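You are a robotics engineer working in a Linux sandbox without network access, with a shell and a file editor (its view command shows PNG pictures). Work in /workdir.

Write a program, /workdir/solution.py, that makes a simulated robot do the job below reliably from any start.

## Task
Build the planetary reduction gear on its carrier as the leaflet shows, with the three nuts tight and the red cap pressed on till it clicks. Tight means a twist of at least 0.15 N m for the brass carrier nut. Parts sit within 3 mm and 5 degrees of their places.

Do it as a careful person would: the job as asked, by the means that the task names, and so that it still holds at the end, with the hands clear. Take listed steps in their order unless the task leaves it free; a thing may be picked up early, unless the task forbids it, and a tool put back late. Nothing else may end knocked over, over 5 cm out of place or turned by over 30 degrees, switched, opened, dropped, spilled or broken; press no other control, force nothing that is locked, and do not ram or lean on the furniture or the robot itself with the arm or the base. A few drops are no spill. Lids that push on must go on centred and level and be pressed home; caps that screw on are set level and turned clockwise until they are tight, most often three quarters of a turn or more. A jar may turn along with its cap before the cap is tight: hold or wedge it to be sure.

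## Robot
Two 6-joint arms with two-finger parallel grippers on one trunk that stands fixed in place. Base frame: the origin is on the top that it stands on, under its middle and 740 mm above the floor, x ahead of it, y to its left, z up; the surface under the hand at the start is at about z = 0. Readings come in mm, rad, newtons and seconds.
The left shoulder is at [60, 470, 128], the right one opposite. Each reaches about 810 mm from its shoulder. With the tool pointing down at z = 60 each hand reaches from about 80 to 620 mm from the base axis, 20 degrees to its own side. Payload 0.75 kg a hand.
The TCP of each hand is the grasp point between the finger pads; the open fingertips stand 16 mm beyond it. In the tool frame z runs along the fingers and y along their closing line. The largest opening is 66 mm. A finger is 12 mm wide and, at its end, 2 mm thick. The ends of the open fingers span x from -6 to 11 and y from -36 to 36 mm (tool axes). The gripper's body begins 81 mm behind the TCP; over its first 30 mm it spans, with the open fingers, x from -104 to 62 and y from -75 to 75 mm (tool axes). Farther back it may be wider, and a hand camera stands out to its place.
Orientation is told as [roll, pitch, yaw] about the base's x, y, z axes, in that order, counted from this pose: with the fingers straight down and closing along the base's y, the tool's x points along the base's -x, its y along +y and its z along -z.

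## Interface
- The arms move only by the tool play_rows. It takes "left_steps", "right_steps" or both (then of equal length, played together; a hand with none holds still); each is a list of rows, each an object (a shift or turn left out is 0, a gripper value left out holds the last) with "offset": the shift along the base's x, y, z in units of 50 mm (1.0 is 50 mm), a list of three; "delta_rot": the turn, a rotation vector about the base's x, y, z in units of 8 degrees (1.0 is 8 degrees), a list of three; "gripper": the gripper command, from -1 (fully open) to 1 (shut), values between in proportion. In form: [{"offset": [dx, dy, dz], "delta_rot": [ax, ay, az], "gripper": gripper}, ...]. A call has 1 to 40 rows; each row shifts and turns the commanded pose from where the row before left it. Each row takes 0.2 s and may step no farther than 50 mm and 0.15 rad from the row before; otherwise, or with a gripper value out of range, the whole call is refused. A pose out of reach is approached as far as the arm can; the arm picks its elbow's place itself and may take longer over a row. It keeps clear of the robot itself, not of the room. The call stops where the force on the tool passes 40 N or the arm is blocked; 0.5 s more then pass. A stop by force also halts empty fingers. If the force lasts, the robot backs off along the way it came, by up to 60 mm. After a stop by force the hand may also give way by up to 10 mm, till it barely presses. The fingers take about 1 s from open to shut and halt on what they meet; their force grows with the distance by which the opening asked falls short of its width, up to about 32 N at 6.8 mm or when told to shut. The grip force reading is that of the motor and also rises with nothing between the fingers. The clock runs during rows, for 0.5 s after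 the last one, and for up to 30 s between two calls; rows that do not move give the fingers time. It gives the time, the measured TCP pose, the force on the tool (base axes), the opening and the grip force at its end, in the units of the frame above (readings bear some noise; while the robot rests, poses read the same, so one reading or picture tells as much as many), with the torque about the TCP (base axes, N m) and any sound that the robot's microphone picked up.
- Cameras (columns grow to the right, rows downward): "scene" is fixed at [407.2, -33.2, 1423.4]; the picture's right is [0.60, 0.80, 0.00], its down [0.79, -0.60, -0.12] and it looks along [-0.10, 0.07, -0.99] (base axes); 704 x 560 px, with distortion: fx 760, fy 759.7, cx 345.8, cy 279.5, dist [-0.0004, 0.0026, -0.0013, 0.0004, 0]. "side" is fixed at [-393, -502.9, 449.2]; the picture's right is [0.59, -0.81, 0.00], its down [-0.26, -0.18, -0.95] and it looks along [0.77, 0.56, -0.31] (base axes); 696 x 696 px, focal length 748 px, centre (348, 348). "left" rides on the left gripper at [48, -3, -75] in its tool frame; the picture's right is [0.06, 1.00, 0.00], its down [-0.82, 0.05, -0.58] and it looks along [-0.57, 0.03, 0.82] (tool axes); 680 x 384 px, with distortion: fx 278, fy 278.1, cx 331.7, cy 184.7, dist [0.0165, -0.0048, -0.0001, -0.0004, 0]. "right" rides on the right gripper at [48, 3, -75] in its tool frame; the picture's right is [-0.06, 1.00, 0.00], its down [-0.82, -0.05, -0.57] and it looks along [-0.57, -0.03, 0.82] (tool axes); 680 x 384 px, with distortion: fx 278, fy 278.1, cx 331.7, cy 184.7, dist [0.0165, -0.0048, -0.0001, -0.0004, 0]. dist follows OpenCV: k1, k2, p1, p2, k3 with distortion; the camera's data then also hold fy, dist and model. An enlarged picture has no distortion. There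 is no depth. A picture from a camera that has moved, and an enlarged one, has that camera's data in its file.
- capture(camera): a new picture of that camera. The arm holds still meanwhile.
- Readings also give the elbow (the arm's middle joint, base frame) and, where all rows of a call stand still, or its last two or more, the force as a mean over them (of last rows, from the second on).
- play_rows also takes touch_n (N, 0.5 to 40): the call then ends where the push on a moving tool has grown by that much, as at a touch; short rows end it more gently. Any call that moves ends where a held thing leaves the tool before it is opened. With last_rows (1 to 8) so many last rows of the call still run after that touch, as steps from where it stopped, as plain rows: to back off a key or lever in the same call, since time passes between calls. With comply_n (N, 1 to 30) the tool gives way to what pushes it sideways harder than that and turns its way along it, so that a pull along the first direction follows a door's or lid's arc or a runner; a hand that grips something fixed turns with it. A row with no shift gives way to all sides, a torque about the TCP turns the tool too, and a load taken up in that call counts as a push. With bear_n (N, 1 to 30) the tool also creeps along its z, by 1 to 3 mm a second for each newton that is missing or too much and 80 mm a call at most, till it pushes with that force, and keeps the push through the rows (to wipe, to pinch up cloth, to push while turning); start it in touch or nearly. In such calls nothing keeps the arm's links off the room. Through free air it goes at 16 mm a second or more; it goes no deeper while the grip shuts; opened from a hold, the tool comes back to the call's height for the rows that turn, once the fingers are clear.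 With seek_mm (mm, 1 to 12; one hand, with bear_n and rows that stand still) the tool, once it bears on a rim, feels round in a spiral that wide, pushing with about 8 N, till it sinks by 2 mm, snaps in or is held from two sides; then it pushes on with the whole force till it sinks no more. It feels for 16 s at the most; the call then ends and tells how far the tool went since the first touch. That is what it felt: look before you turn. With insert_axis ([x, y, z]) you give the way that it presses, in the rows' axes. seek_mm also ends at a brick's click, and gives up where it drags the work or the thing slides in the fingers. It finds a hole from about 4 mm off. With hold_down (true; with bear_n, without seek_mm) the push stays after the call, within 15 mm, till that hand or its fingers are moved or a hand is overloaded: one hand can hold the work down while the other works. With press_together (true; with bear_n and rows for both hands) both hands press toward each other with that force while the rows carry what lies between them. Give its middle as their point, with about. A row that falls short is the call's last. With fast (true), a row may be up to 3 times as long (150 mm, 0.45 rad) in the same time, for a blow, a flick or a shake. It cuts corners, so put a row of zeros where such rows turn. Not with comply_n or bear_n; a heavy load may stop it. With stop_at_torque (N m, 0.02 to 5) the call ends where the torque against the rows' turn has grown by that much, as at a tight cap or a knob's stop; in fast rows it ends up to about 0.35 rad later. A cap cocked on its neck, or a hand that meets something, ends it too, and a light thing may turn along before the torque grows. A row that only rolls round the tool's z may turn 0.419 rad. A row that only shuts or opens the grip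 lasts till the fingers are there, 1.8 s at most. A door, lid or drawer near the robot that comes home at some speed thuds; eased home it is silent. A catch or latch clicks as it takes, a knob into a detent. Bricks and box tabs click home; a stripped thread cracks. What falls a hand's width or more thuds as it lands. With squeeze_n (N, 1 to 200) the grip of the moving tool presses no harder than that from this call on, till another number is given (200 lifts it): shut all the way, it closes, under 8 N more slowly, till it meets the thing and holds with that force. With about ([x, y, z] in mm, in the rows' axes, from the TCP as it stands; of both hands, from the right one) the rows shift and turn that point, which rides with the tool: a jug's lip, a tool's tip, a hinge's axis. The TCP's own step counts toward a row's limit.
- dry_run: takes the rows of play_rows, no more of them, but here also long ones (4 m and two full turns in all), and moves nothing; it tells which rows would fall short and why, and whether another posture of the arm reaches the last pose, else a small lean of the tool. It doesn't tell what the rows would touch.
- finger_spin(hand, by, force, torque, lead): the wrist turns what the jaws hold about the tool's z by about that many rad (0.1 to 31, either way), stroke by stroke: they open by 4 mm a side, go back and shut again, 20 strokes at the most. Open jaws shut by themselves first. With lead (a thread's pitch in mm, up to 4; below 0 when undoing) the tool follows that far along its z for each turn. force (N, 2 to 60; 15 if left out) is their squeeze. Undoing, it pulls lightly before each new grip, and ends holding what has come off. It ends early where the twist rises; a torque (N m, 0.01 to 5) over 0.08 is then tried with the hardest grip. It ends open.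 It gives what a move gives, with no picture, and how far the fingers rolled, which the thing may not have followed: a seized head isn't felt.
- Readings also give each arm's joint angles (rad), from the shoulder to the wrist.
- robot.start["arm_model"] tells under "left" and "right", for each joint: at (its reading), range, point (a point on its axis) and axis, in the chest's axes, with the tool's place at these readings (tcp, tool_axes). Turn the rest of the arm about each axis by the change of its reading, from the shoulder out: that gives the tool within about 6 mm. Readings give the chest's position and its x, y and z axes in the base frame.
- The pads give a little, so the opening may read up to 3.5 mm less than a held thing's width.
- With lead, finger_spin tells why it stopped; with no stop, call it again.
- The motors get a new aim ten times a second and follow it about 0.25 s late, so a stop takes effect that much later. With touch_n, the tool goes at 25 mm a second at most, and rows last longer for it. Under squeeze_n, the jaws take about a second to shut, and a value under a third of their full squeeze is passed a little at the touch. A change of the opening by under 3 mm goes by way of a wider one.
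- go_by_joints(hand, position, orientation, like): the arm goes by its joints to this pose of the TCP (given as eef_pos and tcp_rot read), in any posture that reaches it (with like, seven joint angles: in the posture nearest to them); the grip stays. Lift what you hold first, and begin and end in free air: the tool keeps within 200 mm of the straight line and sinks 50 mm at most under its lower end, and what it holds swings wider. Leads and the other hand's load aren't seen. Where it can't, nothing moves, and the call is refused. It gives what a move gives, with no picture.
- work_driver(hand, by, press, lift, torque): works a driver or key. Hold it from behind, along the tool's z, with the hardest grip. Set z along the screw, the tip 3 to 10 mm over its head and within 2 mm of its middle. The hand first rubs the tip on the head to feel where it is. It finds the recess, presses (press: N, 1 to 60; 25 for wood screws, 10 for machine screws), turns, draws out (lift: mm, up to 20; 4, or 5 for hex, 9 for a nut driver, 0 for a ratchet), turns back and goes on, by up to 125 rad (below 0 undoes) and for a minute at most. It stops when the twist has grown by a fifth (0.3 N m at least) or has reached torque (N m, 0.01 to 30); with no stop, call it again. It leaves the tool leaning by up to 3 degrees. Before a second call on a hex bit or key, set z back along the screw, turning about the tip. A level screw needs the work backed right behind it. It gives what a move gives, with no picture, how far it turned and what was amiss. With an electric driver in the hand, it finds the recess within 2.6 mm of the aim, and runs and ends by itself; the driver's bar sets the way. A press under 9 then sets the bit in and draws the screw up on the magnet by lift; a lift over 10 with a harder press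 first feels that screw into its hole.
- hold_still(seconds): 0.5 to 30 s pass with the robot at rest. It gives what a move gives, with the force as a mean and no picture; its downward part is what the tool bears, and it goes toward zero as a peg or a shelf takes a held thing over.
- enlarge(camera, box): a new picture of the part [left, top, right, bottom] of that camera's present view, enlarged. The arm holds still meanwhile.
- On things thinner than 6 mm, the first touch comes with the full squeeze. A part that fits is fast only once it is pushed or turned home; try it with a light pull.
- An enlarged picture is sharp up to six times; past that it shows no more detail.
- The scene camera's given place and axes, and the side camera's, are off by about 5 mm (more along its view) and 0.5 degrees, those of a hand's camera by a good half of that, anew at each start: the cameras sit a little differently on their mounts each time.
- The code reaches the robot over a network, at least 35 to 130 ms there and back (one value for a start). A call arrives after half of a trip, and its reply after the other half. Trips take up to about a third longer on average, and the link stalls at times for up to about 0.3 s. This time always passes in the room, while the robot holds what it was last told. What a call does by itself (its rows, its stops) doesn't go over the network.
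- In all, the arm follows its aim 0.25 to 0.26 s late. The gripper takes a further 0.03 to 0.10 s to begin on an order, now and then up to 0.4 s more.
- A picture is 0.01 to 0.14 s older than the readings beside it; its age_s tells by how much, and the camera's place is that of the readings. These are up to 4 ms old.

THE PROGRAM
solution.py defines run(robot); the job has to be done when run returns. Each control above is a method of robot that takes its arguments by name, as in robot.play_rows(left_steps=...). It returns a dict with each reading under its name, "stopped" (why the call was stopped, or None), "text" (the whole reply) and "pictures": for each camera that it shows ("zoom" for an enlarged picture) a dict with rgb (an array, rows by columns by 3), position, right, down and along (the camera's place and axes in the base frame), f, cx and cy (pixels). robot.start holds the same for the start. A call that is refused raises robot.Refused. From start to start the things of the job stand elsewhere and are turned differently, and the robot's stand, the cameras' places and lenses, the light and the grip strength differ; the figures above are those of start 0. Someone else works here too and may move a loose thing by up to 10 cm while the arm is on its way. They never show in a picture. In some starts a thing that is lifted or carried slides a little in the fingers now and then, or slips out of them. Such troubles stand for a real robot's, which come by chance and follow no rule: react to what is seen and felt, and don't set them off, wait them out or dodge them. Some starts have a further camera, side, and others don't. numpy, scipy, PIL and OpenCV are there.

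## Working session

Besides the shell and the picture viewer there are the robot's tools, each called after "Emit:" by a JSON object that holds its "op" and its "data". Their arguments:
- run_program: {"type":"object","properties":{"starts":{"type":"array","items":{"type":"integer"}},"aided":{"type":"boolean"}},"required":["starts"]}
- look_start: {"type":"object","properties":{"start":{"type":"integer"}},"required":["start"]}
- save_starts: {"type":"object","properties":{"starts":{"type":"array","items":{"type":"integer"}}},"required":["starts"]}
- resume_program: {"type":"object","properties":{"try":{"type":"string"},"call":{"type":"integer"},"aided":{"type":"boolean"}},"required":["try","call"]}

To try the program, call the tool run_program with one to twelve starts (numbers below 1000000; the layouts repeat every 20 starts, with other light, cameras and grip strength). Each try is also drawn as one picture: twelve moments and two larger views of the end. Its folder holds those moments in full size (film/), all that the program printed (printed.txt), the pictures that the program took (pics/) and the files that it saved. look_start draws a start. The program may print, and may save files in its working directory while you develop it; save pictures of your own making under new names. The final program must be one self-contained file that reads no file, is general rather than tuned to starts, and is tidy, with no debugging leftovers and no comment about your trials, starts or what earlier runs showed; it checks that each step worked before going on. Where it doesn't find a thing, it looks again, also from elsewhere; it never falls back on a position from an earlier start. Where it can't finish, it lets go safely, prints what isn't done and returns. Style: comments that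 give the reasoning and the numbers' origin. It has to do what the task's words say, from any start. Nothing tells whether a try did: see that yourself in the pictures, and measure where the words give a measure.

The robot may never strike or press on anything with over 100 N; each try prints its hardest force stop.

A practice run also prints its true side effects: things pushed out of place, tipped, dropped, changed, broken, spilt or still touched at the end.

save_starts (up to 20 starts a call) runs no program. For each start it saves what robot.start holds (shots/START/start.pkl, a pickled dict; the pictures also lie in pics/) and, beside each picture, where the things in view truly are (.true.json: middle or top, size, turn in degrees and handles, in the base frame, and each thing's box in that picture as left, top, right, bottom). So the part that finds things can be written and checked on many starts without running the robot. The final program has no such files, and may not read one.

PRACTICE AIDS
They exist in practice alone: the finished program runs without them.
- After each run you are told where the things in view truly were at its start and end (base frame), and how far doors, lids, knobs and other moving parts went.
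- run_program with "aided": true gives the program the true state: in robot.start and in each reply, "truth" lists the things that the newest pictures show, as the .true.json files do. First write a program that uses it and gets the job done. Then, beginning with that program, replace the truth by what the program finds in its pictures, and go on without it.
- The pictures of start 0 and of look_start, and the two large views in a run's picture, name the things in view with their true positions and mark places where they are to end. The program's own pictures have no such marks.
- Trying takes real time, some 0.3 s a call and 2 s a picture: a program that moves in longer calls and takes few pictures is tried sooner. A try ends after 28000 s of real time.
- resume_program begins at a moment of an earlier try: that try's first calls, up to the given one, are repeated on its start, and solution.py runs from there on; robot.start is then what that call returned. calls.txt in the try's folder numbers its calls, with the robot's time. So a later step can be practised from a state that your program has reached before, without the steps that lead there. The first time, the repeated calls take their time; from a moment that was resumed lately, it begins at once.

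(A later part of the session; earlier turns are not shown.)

```bash
cd /workdir; for s in 77 75; do echo == $s; grep -n -B14 -A22 "SETBACK" runs/018_start$s/out.txt | cut -c1-200; done
```

```text
== 77
395-485   stage 2.5 0 [-0.44 -1.24  0.8 ]
396-486   stage -1.2 0 [-0.36 -1.45  2.  ]
397-487   hold v487 cover 0.59 0.45 0.52 [-0.24  0.09  0.06  0.34  0.33 -1.03]
398-487   home True [ 1.44  0.58  0.94  0.45 -0.19 -0.87]
399-491   carrier v491 0.51 0.39 [-0.35 -0.11  0.34 -0.   -0.   -0.04]
400-491 confirm v491 cover 0.58 0.75 1 [ 0.83  0.25  0.14 -0.13 -0.75 -0.69]
401-491 ==== step 16 nut clock 882.2 wall 1602 cpu 107
402-491 plan nut 4.79 [194.04  51.22   9.7 ] left
403-493 identify v493 nut [193.9  50.8  10.2] t0 q0.72 s0.77 w5.8 | nut [196.3  48.5  10.5] t95 q0.20 s0.34 w-0.6
404-493 grasp left nut 0.12 34 tilt 0.33 slant -0.0 [-1.26  0.63  1.46 -0.01  1.03 -0.39]
405-496   settle [ 0.36  2.14 -2.58]
406-497   settle [ 0.38 -0.16  1.11]
407-498   shut 17.9 [0.57 0.14 0.42]
408-500 STOPPED stopped in row 22 (left hand): the held thing left the tool; the commanded pose is now the measured one
409:500 SETBACK stopped in row 22 (left hand): the held thing left the tool; the commanded pose is now the measured one
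410-506 enter v504 nut [286.3 105.6  77.2] t0 q0.74 s0.77 w5.0
411-506 plan nut 5.21 [210.37  11.16   9.88] left
412-508 identify v508 nut [210.2  11.3  10.4] t0 q0.72 s0.78 w5.9 | nut [207.5  11.6  10.4] t93 q0.18 s0.23 w-0.8
413-508 grasp left nut 0.5 34 tilt 0.36 slant -0.0 [-1.25  0.75  1.25 -0.01  1.12 -0.93]
414-511   settle [ 0.27 -0.1   0.2 ]
415-512   shut 17.9 [ 0.18 -0.2  -0.69]
416-514 insert left nut tilt 0.21 [-0.85  0.4   1.48 -0.    1.24 -2.09] [ 0.16 -0.55 -0.84]
417-515   hold v515 nut 0.68 0.61 0.64 [-0.08  0.16 -0.02  0.38 -0.69 -1.25]
418-516   carrier v516 0.72 0.08 [-0.22 -0.18  0.39  0.   -0.   -0.  ]
419-517   settle [ 0.13 -0.84  0.4 ]
420-518   settle [ 0.61  0.95 -0.7 ]
421-519   settle [ 0.32 -0.24 -0.  ]
422-520   stage 2.9 0 [-0.3   0.86 -0.8 ]
423-521   stage -1.2 0 [-0.01  0.15  1.27]
424-523   stroke 36.0 4.85 False [-0.09, 0.16, 0.11] 18.2 [-0.81  0.14 24.49]
425-527   carrier v527 0.58 0.19 [-0.61  0.02  0.26 -0.01  0.07  0.05]
426-527 confirm v527 nut 0.58 1.0 1 [-0.41 -0.27  1.04 -0.27 -0.05  1.75]
427-529   settle [-0.33  0.27 -0.79]
428-530   stroke 35.03 5.23 False [-0.33, -0.05, 0.11] 17.9 [-0.62 -0.13 26.32]
429-532   settle [ 0.68 -0.03  0.44]
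430-533   stroke 33.99 5.23 False [0.06, 0.09, 0.11] 17.9 [-0.04 -0.34 28.25]
431-535   settle [ 0.76 -0.03  0.28]
== 75
355-432   pushed 6.31 2.6 [-0.87  0.17  0.37]
356-436   carrier v436 0.67 0.43 [ 0.07 -0.15  0.38 -0.02 -0.   -0.06]
357-436   annulus v436 0.79 0.8
358-436 ==== step 15 cover clock 752.2 wall 1488 cpu 133
359-436 plan cover 6.48 [454.05 -35.45  28.04] left
360-438 identify v438 cover [451.1 -35.8  28.7] t0 q0.71 s0.78 w14.4
361-438 grasp left cover 0.94 55 tilt 17.87 slant 18.0 [-0.93  1.12  0.52  0.07  1.23  2.67]
362-441   settle [-0.48 -0.69  1.  ]
363-442   shut 40.2 [ 0.32 -0.24 -0.33]
364-445 STOPPED stopped in row 4 (left hand): the held thing left the tool; the commanded pose is now the measured one
365-448   carrier v448 0.17 0.26 [-0.41  0.51  0.25 -0.03 -0.01 -0.04]
366-448 confirm v448 cover 0.67 0.58 8 [ 2.43  0.72 22.15 -0.53 -0.23 -8.13]
367-450   carrier v450 0.24 0.43 [-0.18 -0.04 -0.04  0.    0.01 -0.01]
368-450 confirm v450 cover 0.68 0.9 8 [ 2.58  0.74 22.73 -0.4   0.02 -8.17]
369:450 SETBACK the cover has stuck on its way down
370-452 plan cover 8.16 [309.8  127.37  92.61] right
371-455 identify v455 cover [308.1 126.5  91.8] t0 q0.70 s0.76 w14.2
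372-455 grasp right cover 0.64 55 tilt 27.31 slant 27.0 [1.1  0.94 0.69 0.23 1.07 2.73]
373-458   settle [ 0.44 -0.94  0.33]
374-459   shut 38.8 [ 0.73 -1.84 -0.57]
375-462   hold v462 cover 0.71 0.54 0.61 [ 0.15 -0.54 -0.82 -2.44 -0.52  6.94]
376-464 set down right [150.38  10.     0.  ] [ 0. -0.  1.] 0 [ 0.95 -0.11 -1.25]
377-467 plan cover 5.22 [151.34   9.89   9.1 ] left
378-470 identify v470 cover [150.4  12.2   8.4] t0 q0.68 s0.72 w13.3
379-470 grasp left cover 0.08 55 tilt 0.38 slant -0.0 [-1.34  0.69  1.35 -0.07  1.11 -2.27]
380-473   settle [-0.07  0.31 -0.65]
381-474   shut 39.8 [ 0.44  0.64 -0.98]
382-476 insert left cover tilt 0.06 [-0.91  0.44  1.4  -0.07  1.3   1.4 ] [0.43 0.62 2.33]
383-477   hold v477 cover 0.58 0.47 0.51 [ 0.48 -1.24 -0.41 -0.4  -0.28 -6.47]
384-478   carrier v478 0.57 0.12 [-0.08 -0.16  0.15  0.03  0.02  0.02]
385-479   settle [-0.27  0.05  3.02]
386-480   settle [ 0.48 -0.48  0.73]
387-481   settle [-0.44 -0.37  0.43]
388-482   stage 18.9 0 [-0.41 -0.69  1.73]
389-483   stage 14.2 0 [-0.27 -0.61  3.44]
390-485   stage 14.2 2 [-0.33  0.53  1.62]
391-486   stage 2.5 0 [-0.24 -0.16  2.16]
```

View /workdir/runs/018_start77/film.png

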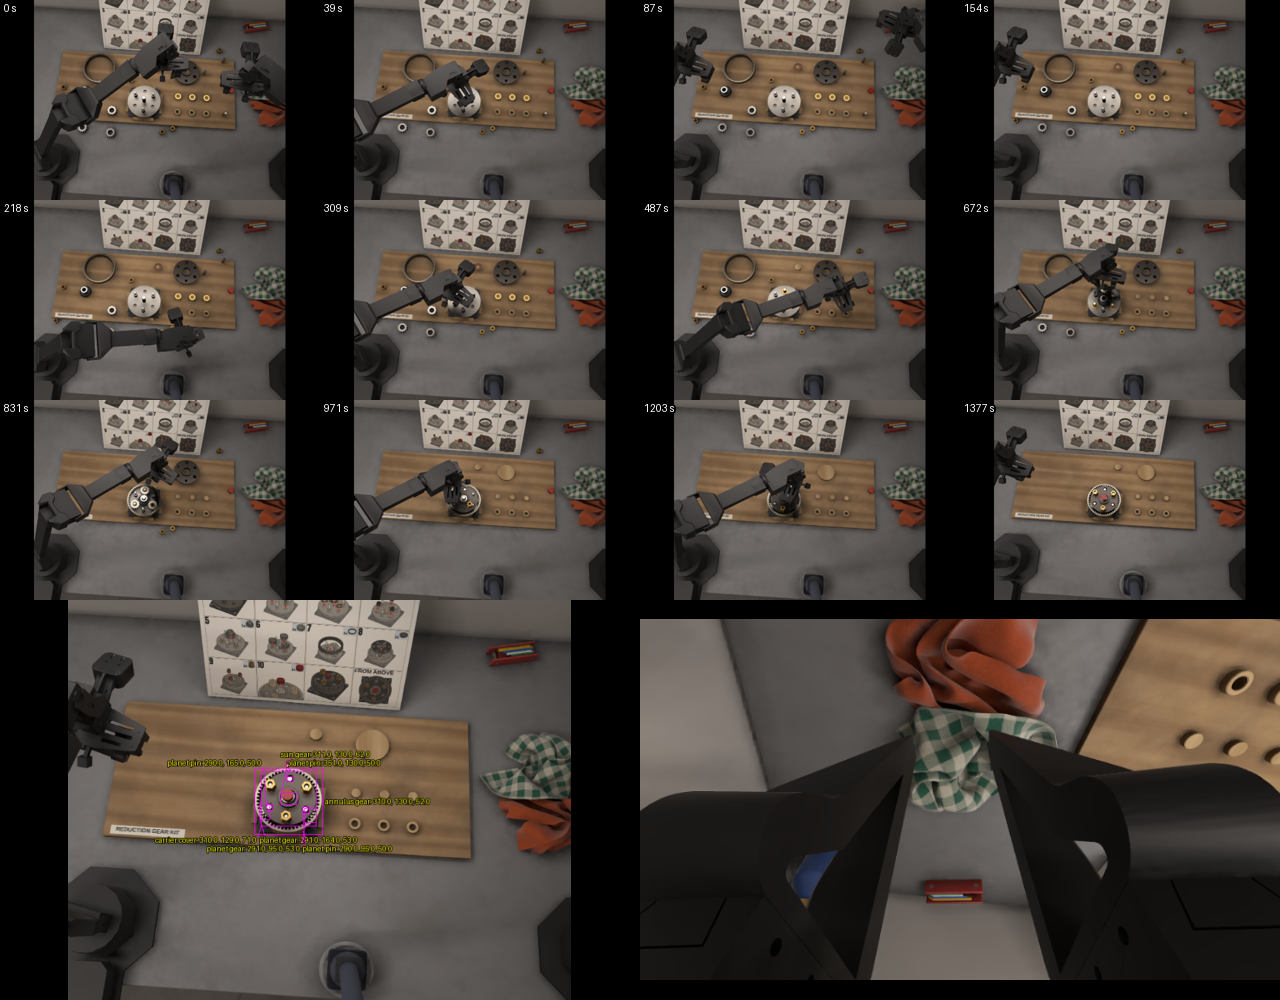

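```bash
cd /workdir; grep -n -B8 -A10 "SETBACK" runs/018_start60/out.txt | cut -c1-200; grep -n -B6 -A6 "SETBACK" runs/018_start73/out.txt | cut -c1-200; cat runs/018_start77/printed.txt; ls runs/018_start77
```

```text
493-646   settle [-0.67 -0.1   1.21]
494-647   nut v647 0.74 [-40.47  -0.59  28.6 ] 28.5
495-649 STOPPED stopped in row 3 (left hand): the torque grew by the amount asked; the commanded pose is now the measured one
496-649   stroke 28.5 0.19 True [-0.03, -0.03, -0.24] 18.2 [ 0.68 -3.35 29.42]
497-652 ==== step 18 nut clock 1239.8 wall 2551 cpu 143
498-652 plan nut 7.01 [ 465.58 -210.82   21.48] right
499-655 identify v655 nut [ 456.7 -218.1   22.1] t0 q0.04 s0.07 w-2.6
500-655 identify v655 pin [ 465.3 -224.5   17.6] t85 q0.20 s0.38 w-0.6 | nut [ 456.7 -218.1   22.1] t0 q0.04 s0.07 w-2.6
501:655 SETBACK the nut is no longer where it was
502-662 enter v660 nut [ 392.  -158.9   21.6] t0 q0.75 s0.79 w5.9
503-662 plan nut 7.0 [ 392.02 -158.87   21.58] right
504-664 identify v664 nut [ 391.8 -159.4   23.1] t0 q0.56 s0.60 w3.9 | nut [ 389.5 -157.7   22.5] t97 q0.19 s0.26 w-0.7
505-664 grasp right nut 0.09 34 tilt 9.21 slant -9.0 [ 0.82  0.61  1.45 -0.18  1.    1.2 ]
506-667   settle [-0.95  0.32 -1.03]
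507-668   shut 18.2 [-1.05  0.22 -1.53]
508-671   hold v671 nut 0.68 0.58 0.62 [-0.79  0.2   0.28  0.79  1.09 -0.7 ]
509-673 set down right [121.09  89.69   0.  ] [-0. -0.  1.] 0 [ 0.95 -0.42  0.61]
510-676 plan nut 4.27 [122.04  89.27  10.  ] left
511-679 identify v679 nut [122.3  89.7   9.4] t0 q0.78 s0.81 w6.6 | nut [119.7  90.6  11. ] t96 q0.22 s0.35 w-0.4
--
548-732   stroke 28.5 0.12 True [0.04, 0.06, -0.25] 18.2 [ 1.82 -5.3  29.12]
549-735 ==== step 19 cap clock 1410.7 wall 2982 cpu 151
550-735 plan cap 4.1 [ 191.61 -157.42   17.95] left
551-737 identify v737 cap [ 194.3 -156.5   16.9] t0 q0.94 s0.95 w8.4 | cap [ 194.4 -156.5   16.9] t179 q0.56 s0.57 w4.9
552-737 grasp left cap 1.9 37 tilt 18.12 slant 18.0 [-1.33  1.13  0.57 -0.09  1.14 -2.76]
553-740   settle [-0.39  1.16 -0.95]
554-741   settle [-0.92  1.35 -1.35]
555-742   settle [ 1.33 -3.3   6.42] gave up
556:742 SETBACK the hand did not get to its place
557-745 plan cap 4.58 [ 194.34 -156.54   16.92] left
558-747 identify v747 cap [ 194.6 -157.2   16.8] t0 q0.73 s0.80 w6.7 | cap [ 194.6 -157.1   16.6] t175 q0.43 s0.45 w3.1
559-747 grasp left cap 2.14 37 tilt 18.21 slant -18.0 [-1.37  1.15  0.53  0.03  1.14 -0.01]
560-750   settle [ 0.62 -0.26 -1.06]
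561-751   shut 21.4 [ 0.42 -0.26 -1.46]
562-753 insert left cap tilt 17.83 [-0.89  0.38  1.54 -0.31  1.26  1.78] [1.42 0.53 0.04]
563-754   hold v754 cap 0.78 0.66 0.71 [ 0.49 -0.18 -0.12 -0.27 -0.11 -0.  ]
564-755   carrier v755 0.58 0.05 [ 0.08 -0.69  0.41 -0.   -0.02  0.01]
565-756   settle [ 0.13  0.28 -0.49]
566-757   stage 4.5 0 [ 0.38 -0.13 -0.5 ]
248-327 ==== step 11 planet clock 581.2 wall 1144 cpu 98
249-327 plan planet 5.71 [142.34  70.79   8.63] left
250-329 identify v329 planet [142.9  71.1   9.1] t0 q0.86 s0.90 w10.7
251-329 grasp left planet 0.16 53.6 tilt 9.4 slant 9.0 [-1.29  0.57  1.58 -0.13  1.08 -1.18]
252-332   settle [-0.97 -0.19  0.29]
253-333   shut 0.0 [-1.53 -0.5  -0.69]
254:333 SETBACK the fingers did not close on the planet
255-336 plan planet 5.73 [142.92  71.13   9.05] left
256-336 tight route -3.84
257-338 identify v338 planet [155.9  74.6   8.7] t0 q0.01 s0.02 w-4.2
258-338 identify v338 planet [155.9  74.6   8.7] t0 q0.01 s0.02 w-4.2
259:338 SETBACK the planet is no longer where it was
260-345 enter v343 planet [116.6 155.9   8.4] t0 q0.85 s0.88 w9.4
261-345 plan planet 5.71 [116.6  155.92   8.39] left
262-347 identify v347 planet [115.6 156.7   9.6] t0 q0.66 s0.72 w7.2
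263-347 grasp left planet 0.13 53.6 tilt 9.44 slant 9.0 [-1.39  0.41  1.83  0.02  1.09 -0.13]
264-350   settle [-0.38 -0.69  0.49]
265-351   shut 38.5 [-0.6   0.4  -1.15]
Setback: stopped in row 22 (left hand): the held thing left the tool; the commanded pose is now the measured one
The gear is built: the three nuts are tight and the cap has clicked.
calls 725 clock 1376.6 wall 2788
calls.txt
film
film.png
log.pkl
out.txt
pics
printed.txt
solution.py
state00.pkl
state01.pkl
state02.pkl
state03.pkl
state04.pkl
state05.pkl
state06.pkl
state07.pkl
state08.pkl
state09.pkl
state10.pkl
state11.pkl
state12.pkl
state13.pkl
state14.pkl
state15.pkl
state16.pkl
state17.pkl
state18.pkl
state19.pkl
views.pkl
```

```bash
cd /workdir; cat src/b_vision.py src/f_look.py
```

```text
# --------------------------------------------------------------------------------------------
# Seeing: edge models of known things are fitted to the sharp edges of a picture. Bare metal
# mirrors whatever is round it, so its outline is trusted and its shade is not.
# --------------------------------------------------------------------------------------------

class Shape:
    """The edges that a thing shows, and the upright cylinders with which it hides others."""

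    def __init__(self):
        self.points, self.along, self.length = np.zeros((0, 3)), np.zeros((0, 3)), np.zeros(0)
        self.faces = np.zeros((0, 2, 3))  # an edge shows only if one of its two faces does
        self.rods, self.solids = [], []

    def _add(self, points, along, length, faces=None):
        self.points = np.vstack([self.points, points])
        self.along = np.vstack([self.along, along])
        self.length = np.r_[self.length, np.full(len(points), length)]
        self.faces = np.vstack([self.faces, np.zeros((len(points), 2, 3)) if faces is None else faces])
        return self

    def ring(self, r, z, at=(0, 0), weight=1.0, slopes=None):
        """slopes: how far the normals of its two faces lean outward from straight up."""
        n = 32 if r < 8 else 48 if r < 25 else 128
        a = (np.arange(n) + 0.5) * 2 * np.pi / n
        out = np.c_[np.cos(a), np.sin(a), np.zeros(n)]
        faces = None if slopes is None else np.stack([out * np.sin(s) + Z * np.cos(s) for s in slopes], 1)
        return self._add(r * out + (at[0], at[1], z), np.cross(Z, out), weight * 2 * np.pi * r / n, faces)

    def tube(self, r, z0, z1, bevel, at=(0, 0), bore=0.0, bore_bevel=0.0, foot=True):
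        """A turned body with bevelled edges; r may be 0 for a bore alone."""
        for radius, cut, way in ((r, bevel, 1), (bore, bore_bevel, -1)):
            if radius:
                lean = way * np.pi / 4
                self.ring(radius - way * cut, z1, at, slopes=(0, lean))
                self.ring(radius, z1 - cut, at, slopes=(lean, 2 * lean))
                if foot:
                    self.ring(radius, z0 + cut, at, slopes=(2 * lean, 3 * lean))
                    self.ring(radius - way * cut, z0, at, slopes=(3 * lean, 4 * lean))
        if r:
            self.rod(r, z0 + bevel * foot, z1 - bevel, at)
            self.solid(r, z0 + bevel * foot, z1 - bevel, at, [(at[0], at[1], bore)] if bore else [])
        return self

    def line(self, a, b, n=6, faces=None, weight=1.0):
        a, b = np.array(a, float), np.array(b, float)
        return self._add(a + np.outer((np.arange(n) + 0.5) / n, b - a), np.tile(unit(b - a), (n, 1)),
                         weight * np.linalg.norm(b - a) / n, None if faces is None else np.tile(faces, (n, 1, 1)))

    def block(self, corners, z0, z1, n=6, weight=1.0):
        """A prism on corners that run anticlockwise."""
        corners = [np.array([x, y, 0.0]) for x, y, *_ in corners]
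        walls = [unit(np.cross(b - a, Z)) for a, b in zip(corners, corners[1:] + corners[:1])]
        for k, (a, b) in enumerate(zip(corners, corners[1:] + corners[:1])):
            self.line(a + z1 * Z, b + z1 * Z, n, (walls[k], Z), weight)
            self.line(a + z0 * Z, b + z0 * Z, n, (walls[k], walls[k]), weight / 2)
            self.line(a + z0 * Z, a + z1 * Z, 8, (walls[k - 1], walls[k]), weight / 2)
        return self

    def teeth(self, count, z, flank, face=1):
        """A gear's face; flank lists (radius, half thickness) from a tooth's root to its tip."""
        side = [(r, math.asin(half / r)) for r, half in flank]
        tooth = [(r, -a) for r, a in side] + side[::-1]
        corners = [polar(r, a + 2 * np.pi * k / count, z) for k in range(count) for r, a in tooth]
        for a, b in zip(corners, corners[1:] + corners[:1]):
            self.line(a, b, 1, (face * Z, face * Z))
        return self

    def rod(self, r, z0, z1, at=(0, 0)):
        """The two sides of a cylinder's outline, which depend on where it is seen from."""
        self.rods.append((at[0], at[1], r, z0, z1))
        return self

    def solid(self, r, z0, z1, at=(0, 0), holes=()):
        self.solids.append((at[0], at[1], r, z0, z1, holes))
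        return self

    def hides(self, points, eye):
        """Which points are hidden from the eye (both in this shape's axes)."""
        ray = eye - points
        rise = np.where(np.abs(ray[:, 2]) < 1e-6, 1e-6, ray[:, 2])
        flat = np.maximum((ray[:, :2] ** 2).sum(1), 1e-9)
        hidden = np.zeros(len(points), bool)
        skin = 0.06  # an edge must not be hidden by the face that it lies on
        for x, y, r, z0, z1, holes in self.solids:
            ta, tb = (z0 + skin - points[:, 2]) / rise, (z1 - skin - points[:, 2]) / rise
            t0, t1 = np.maximum(np.minimum(ta, tb), 0), np.minimum(np.maximum(ta, tb), 1)
            off = points[:, :2] - (x, y)
            t = np.clip(-(off * ray[:, :2]).sum(1) / flat, t0, np.maximum(t0, t1))
            hit = (t1 > t0) & (((off + t[:, None] * ray[:, :2]) ** 2).sum(1) < (r - skin) ** 2)
            for hx, hy, hr in holes:
                off = points[:, :2] - (hx, hy)
                ends = [((off + s[:, None] * ray[:, :2]) ** 2).sum(1) for s in (t0, t1)]
                hit &= np.maximum(*ends) > (hr + skin) ** 2
            hidden |= hit
        return hidden

    def edges(self, eye):
        """Points, directions and lengths of the edges seen from the eye."""
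        facing = (np.einsum('ifk,ik->if', self.faces, eye - self.points) >= 0).any(1)
        points, along, length = [self.points[facing]], [self.along[facing]], [self.length[facing]]
        for x, y, r, z0, z1 in self.rods:
            off = eye[:2] - (x, y)
            if np.hypot(*off) > r:
                n = 6 if z1 - z0 < 8 else 16
                z = z0 + (np.arange(n) + 0.5) * (z1 - z0) / n
                for side in (-1, 1):
                    foot = polar(r, heading(off) + side * np.arccos(r / np.hypot(*off))) + (x, y, 0)
                    points.append(foot + np.outer(z, Z))
                    along.append(np.tile(Z, (n, 1)))
                    length.append(np.full(n, (z1 - z0) / n))
        points, along, length = np.vstack(points), np.vstack(along), np.concatenate(length)
        seen = ~self.hides(points, eye)
        return points[seen], along[seen], length[seen]


def camera_pose(picture):
    axes = np.array([picture['right'], picture['down'], picture['along']], float).T
    return pose(picture['position'], Rotation.from_matrix(axes).as_matrix())


def redness(rgb):
    """Over 2.5 for the cap, even under glare; under 1 for wood, brass and steel in any tint of light."""
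    return np.sqrt(rgb.astype(np.float32) + 8) @ np.float32([1, -1.5, 0.5])


def edge_tensor(image, faintest):
    """The products xx, xy and yy of a picture's slopes, and the least power that stands out from its grain."""
    smooth = cv2.GaussianBlur(image, (0, 0), 0.8)
    gx, gy = (np.atleast_3d(cv2.Scharr(smooth, cv2.CV_32F, *d, scale=1 / 32)) for d in ((1, 0), (0, 1)))
    tensor = np.dstack([(gx * gx).sum(2), (gx * gy).sum(2), (gy * gy).sum(2)])
    return tensor, 14 * float(np.median(tensor[::4, ::4, 0] + tensor[::4, ::4, 2])) + faintest


class View:
    """A picture without distortion, with the strength and direction of its edges."""
    BINS = 8

    def __init__(self, picture, T=None):
        self.rgb, self.T = picture['rgb'], T  # T: where the camera truly is
        self.f, self.centre = float(picture['f']), np.array([picture['cx'], picture['cy']], float)
        if 'dist' in picture:
            K = np.array([[self.f, 0, self.centre[0]], [0, picture['fy'], self.centre[1]], [0, 0, 1]])
            pinhole = np.array([[self.f, 0, self.centre[0]], [0, self.f, self.centre[1]], [0, 0, 1]])
            maps = cv2.initUndistortRectifyMap(K, np.asarray(picture['dist'], float), None, pinhole,
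                                               self.rgb.shape[1::-1], cv2.CV_32FC1)
            self.rgb = cv2.remap(self.rgb, *maps, cv2.INTER_LINEAR, borderMode=cv2.BORDER_REPLICATE)
        self.size = np.array(self.rgb.shape[1::-1])
        self.blind = np.zeros(self.rgb.shape[:2], np.uint8)  # where the fingers are
        self.hiders = []                                     # (shape, pose in the camera's axes)
        self.muted = np.zeros((self.BINS, *self.blind.shape), np.uint8)  # known edges, by direction
        self.tensor, self.floor = edge_tensor(np.sqrt(self.rgb.astype(np.float32) + 8), 0.004)  # the root evens out the grain
        self._maps = {}

    def keep_red(self):
        """Keeps only the outlines of red things, and the edges within them."""
        red = redness(self.rgb)
        outlines, floor = edge_tensor(np.maximum(red, 0.5), 0.03)
        within = cv2.blur(red, (3, 3)) > 2
        self.tensor, self._maps = self.tensor * cv2.blur(np.float32(within), (3, 3))[..., None] + outlines * self.floor / floor, {}

    def project(self, points):
        return self.centre + self.f * points[..., :2] / np.maximum(points[..., 2:], 1e-3)

    def pixel(self, points):
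        """Where points of the base frame are in the picture."""
        return self.project(apply(inv(self.T), points))

    def place(self, pixel, height):
        """The point at this height that a pixel shows."""
        ray = self.T[:3, :3] @ np.r_[(pixel - self.centre) / self.f, 1.0]
        return self.T[:3, 3] + ray * (height - self.T[2, 3]) / ray[2]

    def scale(self, point):
        """Pixels to the mm at a point of the base frame."""
        return self.f / max(apply(inv(self.T), point)[2], 20)

    def silhouette(self, points, margin=0):
        """The pixels within the hull of these points (camera's axes)."""
        hull = cv2.convexHull(np.clip(self.project(points), -1e5, 1e5).astype(np.int32))
        mask = cv2.fillConvexPoly(np.zeros_like(self.blind), hull, 1)
        return cv2.polylines(mask, [hull], True, 1, 2 * margin + 1) > 0

    def ignore(self, mask):
        self.blind[mask] = 1
        for maps in self._maps.values():
            maps[:, mask] = 0

    def mute(self, shape, T, margin):
        """Keeps the edges of a known thing (base frame) out of the slides, but not those that cross them."""
        _, _, uv, normal, length, _ = self.outline(shape, inv(self.T) @ T, whole=True)
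        half = np.maximum(length, 8)[:, None] / 2 * normal[:, ::-1] * (1, -1)
        strokes, bins = np.stack([uv - half, uv + half], 1).round().astype(np.int32), self.bins(normal)
        for k, layer in enumerate(self.muted):
            cv2.polylines(layer, list(strokes[(bins - k + 1) % self.BINS < 3]), False, 1, 2 * margin + 1)
        for maps in self._maps.values():
            maps[self.muted > 0] = 0

    def bins(self, normal):
        return np.round(np.arctan2(normal[:, 1], normal[:, 0]) * self.BINS / np.pi).astype(int) % self.BINS

    def outline(self, shape, T, whole=False):
        """The edges of shape at T (camera's axes) that this picture should show, and their share of all."""
        points, along, length = shape.edges(inv(T)[:3, 3])
        P, D = apply(T, points), along @ T[:3, :3].T
        uv = self.project(P)
        keep = (P[:, 2] > 20) & (uv > 3).all(1) & (uv < self.size - 4).all(1)
        if not whole:
            keep[keep] = self.blind[uv[keep, 1].astype(int), uv[keep, 0].astype(int)] == 0
        for other, where in self.hiders:
            if keep.any():
                back = inv(where)
                keep[keep] = ~other.hides(apply(back, P[keep]), back[:3, 3])
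        share = length[keep].sum() / max(length.sum(), 1e-9)
        points, P, D, uv, length = points[keep], P[keep], D[keep], uv[keep], length[keep]
        tangent = self.f * (D[:, :2] - P[:, :2] * D[:, 2:] / P[:, 2:]) / P[:, 2:]
        scale = np.maximum(np.linalg.norm(tangent, axis=1), 1e-6)
        normal = np.c_[-tangent[:, 1], tangent[:, 0]] / scale[:, None]
        return points, P, uv, normal, length * scale, share

    def crossings(self, uv, normal, reach):
        """Along each normal: where edges of that direction cross it, and how clear each is."""
        s = np.arange(-np.ceil(reach) - 1, np.ceil(reach) + 1.1, 1.0, dtype=np.float32)
        at = (uv[:, None, :] + s[None, :, None] * normal[:, None, :]).astype(np.float32)
        t = cv2.remap(self.tensor, at[..., 0], at[..., 1], cv2.INTER_LINEAR)
        nx, ny = normal[:, :1], normal[:, 1:]
        power = np.maximum(t[..., 0] * nx * nx + 2 * t[..., 1] * nx * ny + t[..., 2] * ny * ny, 0)
        g = np.sqrt(power)
        before, mid, after = g[:, :-2], g[:, 1:-1], g[:, 2:]
        peak = (mid >= before) & (mid > after)
        shift = 0.5 * (before - after) / np.minimum(before - 2 * mid + after, -1e-9)
        square = (power / (t[..., 0] + t[..., 2] + 1e-9))[:, 1:-1] ** 4
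        clear = np.where(peak, square * mid ** 2 / (mid ** 2 + self.floor), 0)
        return s[1:-1] + np.where(peak, shift, 0), clear

    def direction_maps(self, slack):
        """Per direction: how clear (0 to 255) an edge of that direction lies within slack pixels."""
        if slack not in self._maps:
            a, b, c = cv2.split(self.tensor)
            power = a + c
            g = np.sqrt(power)
            sharp = np.clip(3 * (g - cv2.blur(g, (7, 7))) / (g + 1e-6), 0, 1)  # not soft shadows
            clear = sharp * power / (power + self.floor)
            cos2, sin2 = (a - c) / (power + 1e-9), 2 * b / (power + 1e-9)
            kernel = np.ones((2 * slack + 1,) * 2, np.uint8)
            maps = []
            for k in range(self.BINS):
                angle = 2 * np.pi * k / self.BINS
                fits = np.clip((cos2 * np.float32(np.cos(angle)) + sin2 * np.float32(np.sin(angle)) - 0.6) / 0.3, 0, 1)
                maps.append(cv2.blur(cv2.dilate(np.uint8(255 * clear * fits + 0.5), kernel), (3, 3)))
            self._maps[slack] = np.array(maps) * ((self.blind | self.muted) == 0)
            self._maps[slack][:, [0, -1]] = self._maps[slack][:, :, [0, -1]] = 0
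        return self._maps[slack]

    def slide(self, shape, T, reach, slack=2, most=120):
        """Slides the outline over the picture: the best score and the shift (pixels) that gave it."""
        _, _, uv, normal, length, share = self.outline(shape, T, whole=True)
        if share < 0.15:
            return 0.0, np.zeros(2)
        marks = np.searchsorted(np.cumsum(length), (np.arange(most) + 0.5) * length.sum() / most)
        uv, k = uv[marks], self.bins(normal[marks])
        steps = np.arange(-(reach // slack), reach // slack + 1).astype(int) * slack
        u = np.clip(np.round(uv[:, :1]).astype(int) + steps, 0, self.size[0] - 1)
        v = np.clip(np.round(uv[:, 1:]).astype(int) + steps, 0, self.size[1] - 1)
        score = self.direction_maps(slack)[k[:, None, None], v[:, :, None], u[:, None, :]].sum(0, np.uint16) / (255 * most)
        row, column = np.unravel_index(score.argmax(), score.shape)
        return float(score[row, column]), steps[[column, row]]

    def fit(self, shape, T, doubt, reach=8.0, expected=None):
        """Moves T till the outline lies on the picture's edges.

        doubt is the covariance of T's step from expected. The pull of each edge fades with its
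        distance, over a range that narrows from reach to a pixel.
        """
        expected = T if expected is None else expected
        belief = np.linalg.inv(doubt)
        ranges = [reach]
        while ranges[-1] > 1.0:
            ranges.append(max(ranges[-1] / 2, 1.0))
        for width in ranges + [1.0]:
            points, P, uv, normal, length, share = self.outline(shape, T)
            if len(uv) < 8:
                return Fit(expected, doubt)
            offsets, clear = self.crossings(uv, normal, 2.5 * width)
            push = self.f * np.c_[normal, -(normal * P[:, :2]).sum(1) / P[:, 2]] / P[:, 2:] @ T[:3, :3]
            J = np.c_[push, np.cross(points, push)]
            count = length / 12  # errors along an edge are alike over about 12 pixels
            strayed, step = step_between(expected, T), np.zeros(6)
            for _ in range(4):
                pull = clear * np.exp(-0.5 * ((offsets - (J @ step)[:, None]) / width) ** 2)
                total = pull.sum(1)
                target = (pull * offsets).sum(1) / (total + 1e-9)
                weight = count * total / (total + 0.25) / max(0.7, 0.5 * width) ** 2
                information = J.T @ (weight[:, None] * J) + belief
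                step = np.linalg.solve(information, J.T @ (weight * target) - belief @ strayed)
            T = nudged(T, step)
        match = (clear * np.exp(-0.5 * ((offsets - (J @ step)[:, None]) / 1.2) ** 2)).max(1)
        # Straight clutter can match one or two sides of an outline, but not all of them.
        outward = normal * np.sign(((uv - (uv.min(0) + uv.max(0)) / 2) * normal).sum(1))[:, None]
        sides = np.maximum(outward @ polar(1, np.arange(8) * np.pi / 4, np.zeros(8))[:2], 0) ** 4 * length[:, None]
        weakest = (match @ sides / (sides.sum(0) + 0.005 * length.sum())).min()
        return Fit(T, np.linalg.inv(information), match @ length / length.sum(), weakest, length.sum(), share)


class Fit:
    """A fitted pose and its covariance. share: how much of the outline is in sight; length: that in
    pixels; score: how much of it lies on edges; weakest: the same for its worst side."""

    def __init__(self, T, covariance, score=0.0, weakest=0.0, length=0.0, share=0.0):
        self.T, self.covariance, self.score, self.weakest = T, covariance, score, weakest
        self.length, self.share, self.quality = length, share, (score + weakest) / 2


def spread(shifts, turns, T=np.eye(4)):
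    """The covariance of a thing at T in a frame that is this unsure (mm and rad, by its axes)."""
    C = carried(T)
    return C @ np.diag(np.r_[np.broadcast_to(shifts, 3), np.broadcast_to(turns, 3)] ** 2) @ C.T


# --------------------------------------------------------------------------------------------
# Looking with a hand's camera, and learning from the fingers and the carrier where it truly is
# --------------------------------------------------------------------------------------------

def look(arm, centre, size):
    """The hand camera's picture, enlarged round centre so that it is size (mm) high."""
    T = arm.tool() @ arm.mount
    lens = arm.robot.start['pictures'][arm.side]
    frame = np.array(lens['rgb'].shape[1::-1], float)
    P = apply(inv(T), centre)
    half = frame / 2 * np.clip(lens['f'] * size * np.linalg.norm(P) / P[2] ** 2 / frame[1], 1 / 6, 0.99)
    middle = np.clip(np.array([lens['cx'], lens['cy']]) + lens['f'] * P[:2] / P[2], half, frame - half)
    try:
        reply = arm.robot.enlarge(camera=arm.side, box=[float(v) for v in (*(middle - half), *(middle + half))])
    except arm.robot.Refused as refusal:
        raise Setback(f'a picture was refused: {refusal}') from refusal
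    view = View(next(iter(reply['pictures'].values())), T)
    mask_fingers(view, arm.mount, arm.width)
    DEV.view(view, arm)  #dev
    return view


def mask_fingers(view, mount, opening):
    root = lattice((-25, 24), (opening / 2 + 14, opening / 2 + 130), (-40, -52))
    for points in (*finger_points(opening, (0, 55, 75)), root, root * (1, -1, 1)):
        view.ignore(view.silhouette(apply(inv(mount), points), int(view.f / 200) + 2))


def sighting_pose(arm, target, distance, R):
    """The tool's pose in which the camera has target this far off, 18 degrees from the tool's z:
    the fingertips begin at 27."""
    return pose(target - R @ (arm.mount[:3, 3] + distance * about_y(-18 * DEG) @ Z), R)


def vantage(bench, arm, target, distance, yaws):
    """A clear pose from which the camera looks down on target; None if there is none."""
    across = np.cross(unit((target - arm.shoulder) * (1, 1, 0)), Z)
    solids, points, choices = bench.solids(), hand_points(WIDEST), []
    for yaw in yaws:
        for lean in np.arange(-5, 6) * 0.15:
            T = sighting_pose(arm, target, distance, turn(lean * across) @ about_z(yaw) @ DOWN)
            slant = math.acos(unit((T @ arm.mount)[:3, 3] - target)[2])
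            cost = arm.strain(T) + 3 * abs(slant - 0.3) + 0.2 * abs(arm.solve(T)[5] - arm.q[5])
            if np.isfinite(cost) and gaps(solids, apply(T, points)).min() > 15:
                choices.append((cost, T))
    return next((T for _, T in sorted(choices, key=lambda choice: choice[0]) if bench.permits(arm, T)), None)


def shifted(view, T, pixels):
    return moved(T, np.r_[pixels * T[2, 3] / view.f, 0])


def find_fingers(arm):
    """Their tips' edges, as a Fit of the tool's pose."""
    shape = Shape()
    for side in (-1, 1):
        y = arm.width / 2 - 0.12
        outer, near, far = np.array([(8.4, y + 1.49, 16), (8.34, y, 16), (-1.68, y, 16)]) * (1, side, 1)
        shape.line(outer, near, 3).line(near, far, 14)
        shape.line(outer, outer + 25 * np.array([0.189, 0.479 * side, -1]), 30)
        shape.line(far, far + 25 * np.array([-0.352, 0.096 * side, -1]), 30)
    view = look(arm, apply(arm.tool(), TIP), 0.56 * arm.width + 22)
    view.blind[:] = 0
    T = inv(arm.mount)
    _, shift = view.slide(shape, T, view.f * 0.07, 1 + int(view.f / 500))
    return view.fit(shape, shifted(view, T, shift), spread(4, 0.01), 6)


def find_carrier(view, guess, reach):
    tries, loose = [], spread(10, 0.1)
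    yaws, heights = ((0, -0.06, 0.06, -0.12, 0.12), (0, -15, 15)) if reach > 20 else ((0,), (0,))
    for yaw in yaws:
        for height in heights:
            T = inv(view.T) @ guess @ pose(height * Z, about_z(yaw))
            score, shift = view.slide(CARRIER, T, reach * view.f / T[2, 3], 3, 160)
            tries.append((score, shifted(view, T, shift)))
    tries.sort(key=lambda found: -found[0])
    best = max((view.fit(CARRIER, T, loose, 8) for _, T in tries[:4]), key=lambda fit: fit.score)
    return view.fit(CARRIER, best.T, loose, 3)


def calibrate(arms, sightings, carrier):
    """Least squares over both arms' errors and the carrier's pose, which is level at a known height.

    A sighting is (arm, its joints, a Fit of the carrier), or (arm, None, a Fit of its fingers).
    """
    prior = np.r_[[0.05] * 6, [0.002] * 3, [2.5] * 3, [0.005] * 3]  # how large the errors may be
    for round_ in range(6):
        level = pose((*carrier[:2, 3], DISC_TOP), about_z(heading(carrier[:, 0])))
        x = np.r_[arms[0].errors, arms[1].errors, step_between(level, carrier)]
        A = np.diag(1 / np.r_[prior, prior, 100, 100, 0.1, 0.0003, 0.0003, 0.3] ** 2)
        b = -A @ x
        for arm, q, fit in sightings:
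            H, first = np.zeros((6, 36)), 15 * arms.index(arm)
            seen = arm.mount @ fit.T
            H[:, first + 9:first + 15] = carried(fit.T)
            noise = fit.covariance + spread(0.1, 0.0003)
            if q is None:
                miss = step_between(np.eye(4), seen)
            else:
                joints = carried(seen) @ arm.rates(arm.true_angles(q))
                H[:, first:first + 6] = joints
                H[:, first + 6:first + 9] = (joints * arm.weights(q))[:, [1, 2, 4]]
                H[:, 30:] = -np.eye(6)
                noise = noise + spread(0.15, 0.001, seen)
                miss = step_between(carrier, arm.tool(q) @ seen)
            weight = np.linalg.inv(noise)
            if round_ > 2:  # a sighting that disagrees with the rest counts for less
                weight /= 1 + miss @ weight @ miss / 30
            A += H.T @ weight @ H
            b -= H.T @ weight @ miss
        change = np.linalg.solve(A, b)
        arms[0].errors, arms[1].errors = x[:15] + change[:15], x[15:30] + change[15:30]
        carrier = nudged(carrier, change[30:])
    return carrier


# Views of the carrier that differ enough to tell the joints' errors apart:
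# distance, and the tool's yaw, pitch and roll from facing it. The right arm has to lean to see it.
STANCES = {'left': [(330, 0, -0.12, 0), (220, -1.2, 0.1, 0), (260, -2.2, -0.1, 0), (280, -0.3, -0.15, -0.45),
                    (300, 0, -0.35, 0), (280, 0.3, -0.15, 0.45), (230, 1.2, 0.1, 0), (200, 0, 0, 0)],
           'right': [(360, 0, -0.25, 0), (400, -0.5, -0.6, 0.2), (330, -0.8, -0.3, 0.4), (280, 0, -0.35, 0),
                     (420, 0.3, -0.6, 0), (330, 0.8, -0.3, -0.4), (230, 0, -0.3, 0)]}


def get_bearings(bench):
    """Finds the carrier and takes out the errors of some degrees in the arms' readings."""
    sightings = []
    carrier = pose((280, 100, DISC_TOP))
    for arm in bench.arms[::-1]:
        side = np.sign(arm.shoulder[1])
        for pitch in (0.5, 0.2, 0.7):  # other backgrounds, should the fingers not stand out
            arm.move(pose((320, 410 * side, 250), about_z(-0.4 * side) @ about_y(pitch) @ DOWN), 45, False)
            for opening in (20, WIDEST):
                arm.grip(opening)
                fit = find_fingers(arm)
                DEV.note('fingers', arm.side, fit.score)  #dev
                if fit.score > 0.45:
                    sightings.append((arm, None, fit))
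                    calibrate(bench.arms, sightings, carrier)
            if sum(seer is arm for seer, _, _ in sightings) >= 2:
                break

    def sight(arm, guess, stance, reach):
        distance, yaw, pitch, roll = stance
        R = about_z(heading(guess[:3, 3] - arm.shoulder) + yaw) @ turn(roll * X) @ about_y(pitch) @ DOWN
        T = sighting_pose(arm, guess[:3, 3], distance, R)
        if not np.isfinite(arm.strain(T)):
            return False
        arm.move(T, 45, False)
        view = look(arm, guess[:3, 3], 150 + 2 * reach)
        fit = find_carrier(view, guess, reach)
        DEV.note('carrier', arm.side, fit.score, step_between(guess, view.T @ fit.T) * (1, 1, 1, 57, 57, 57))  #dev
        if fit.score > 0.35:
            sightings.append((arm, arm.q.copy(), fit))
            bench.carrier = calibrate(bench.arms, sightings, guess)
        return fit.score > 0.35

    left = bench.arms[0]
    places = [moved(carrier, (x, y, 0)) for y in (0, 130, -130, 260) for x in (0, 120)]
    if not any(sight(left, place, STANCES['left'][0], 80) for place in places):
        raise Trouble('the carrier was not found')
    for arm, other in (bench.arms, bench.arms[::-1]):
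        bench.park(other)
        seen = int(arm is left)
        for stance in STANCES[arm.side][seen:]:
            seen += sight(arm, bench.carrier, stance, 15 if seen else 70)
        if seen < 3:
            raise Trouble(f'the {arm.side} camera could not make out the carrier')
    DEV.note('errors', *(arm.errors[:6] / DEG for arm in bench.arms), bench.carrier[:3, 3], heading(bench.carrier[:, 0]) / DEG)  #dev
```

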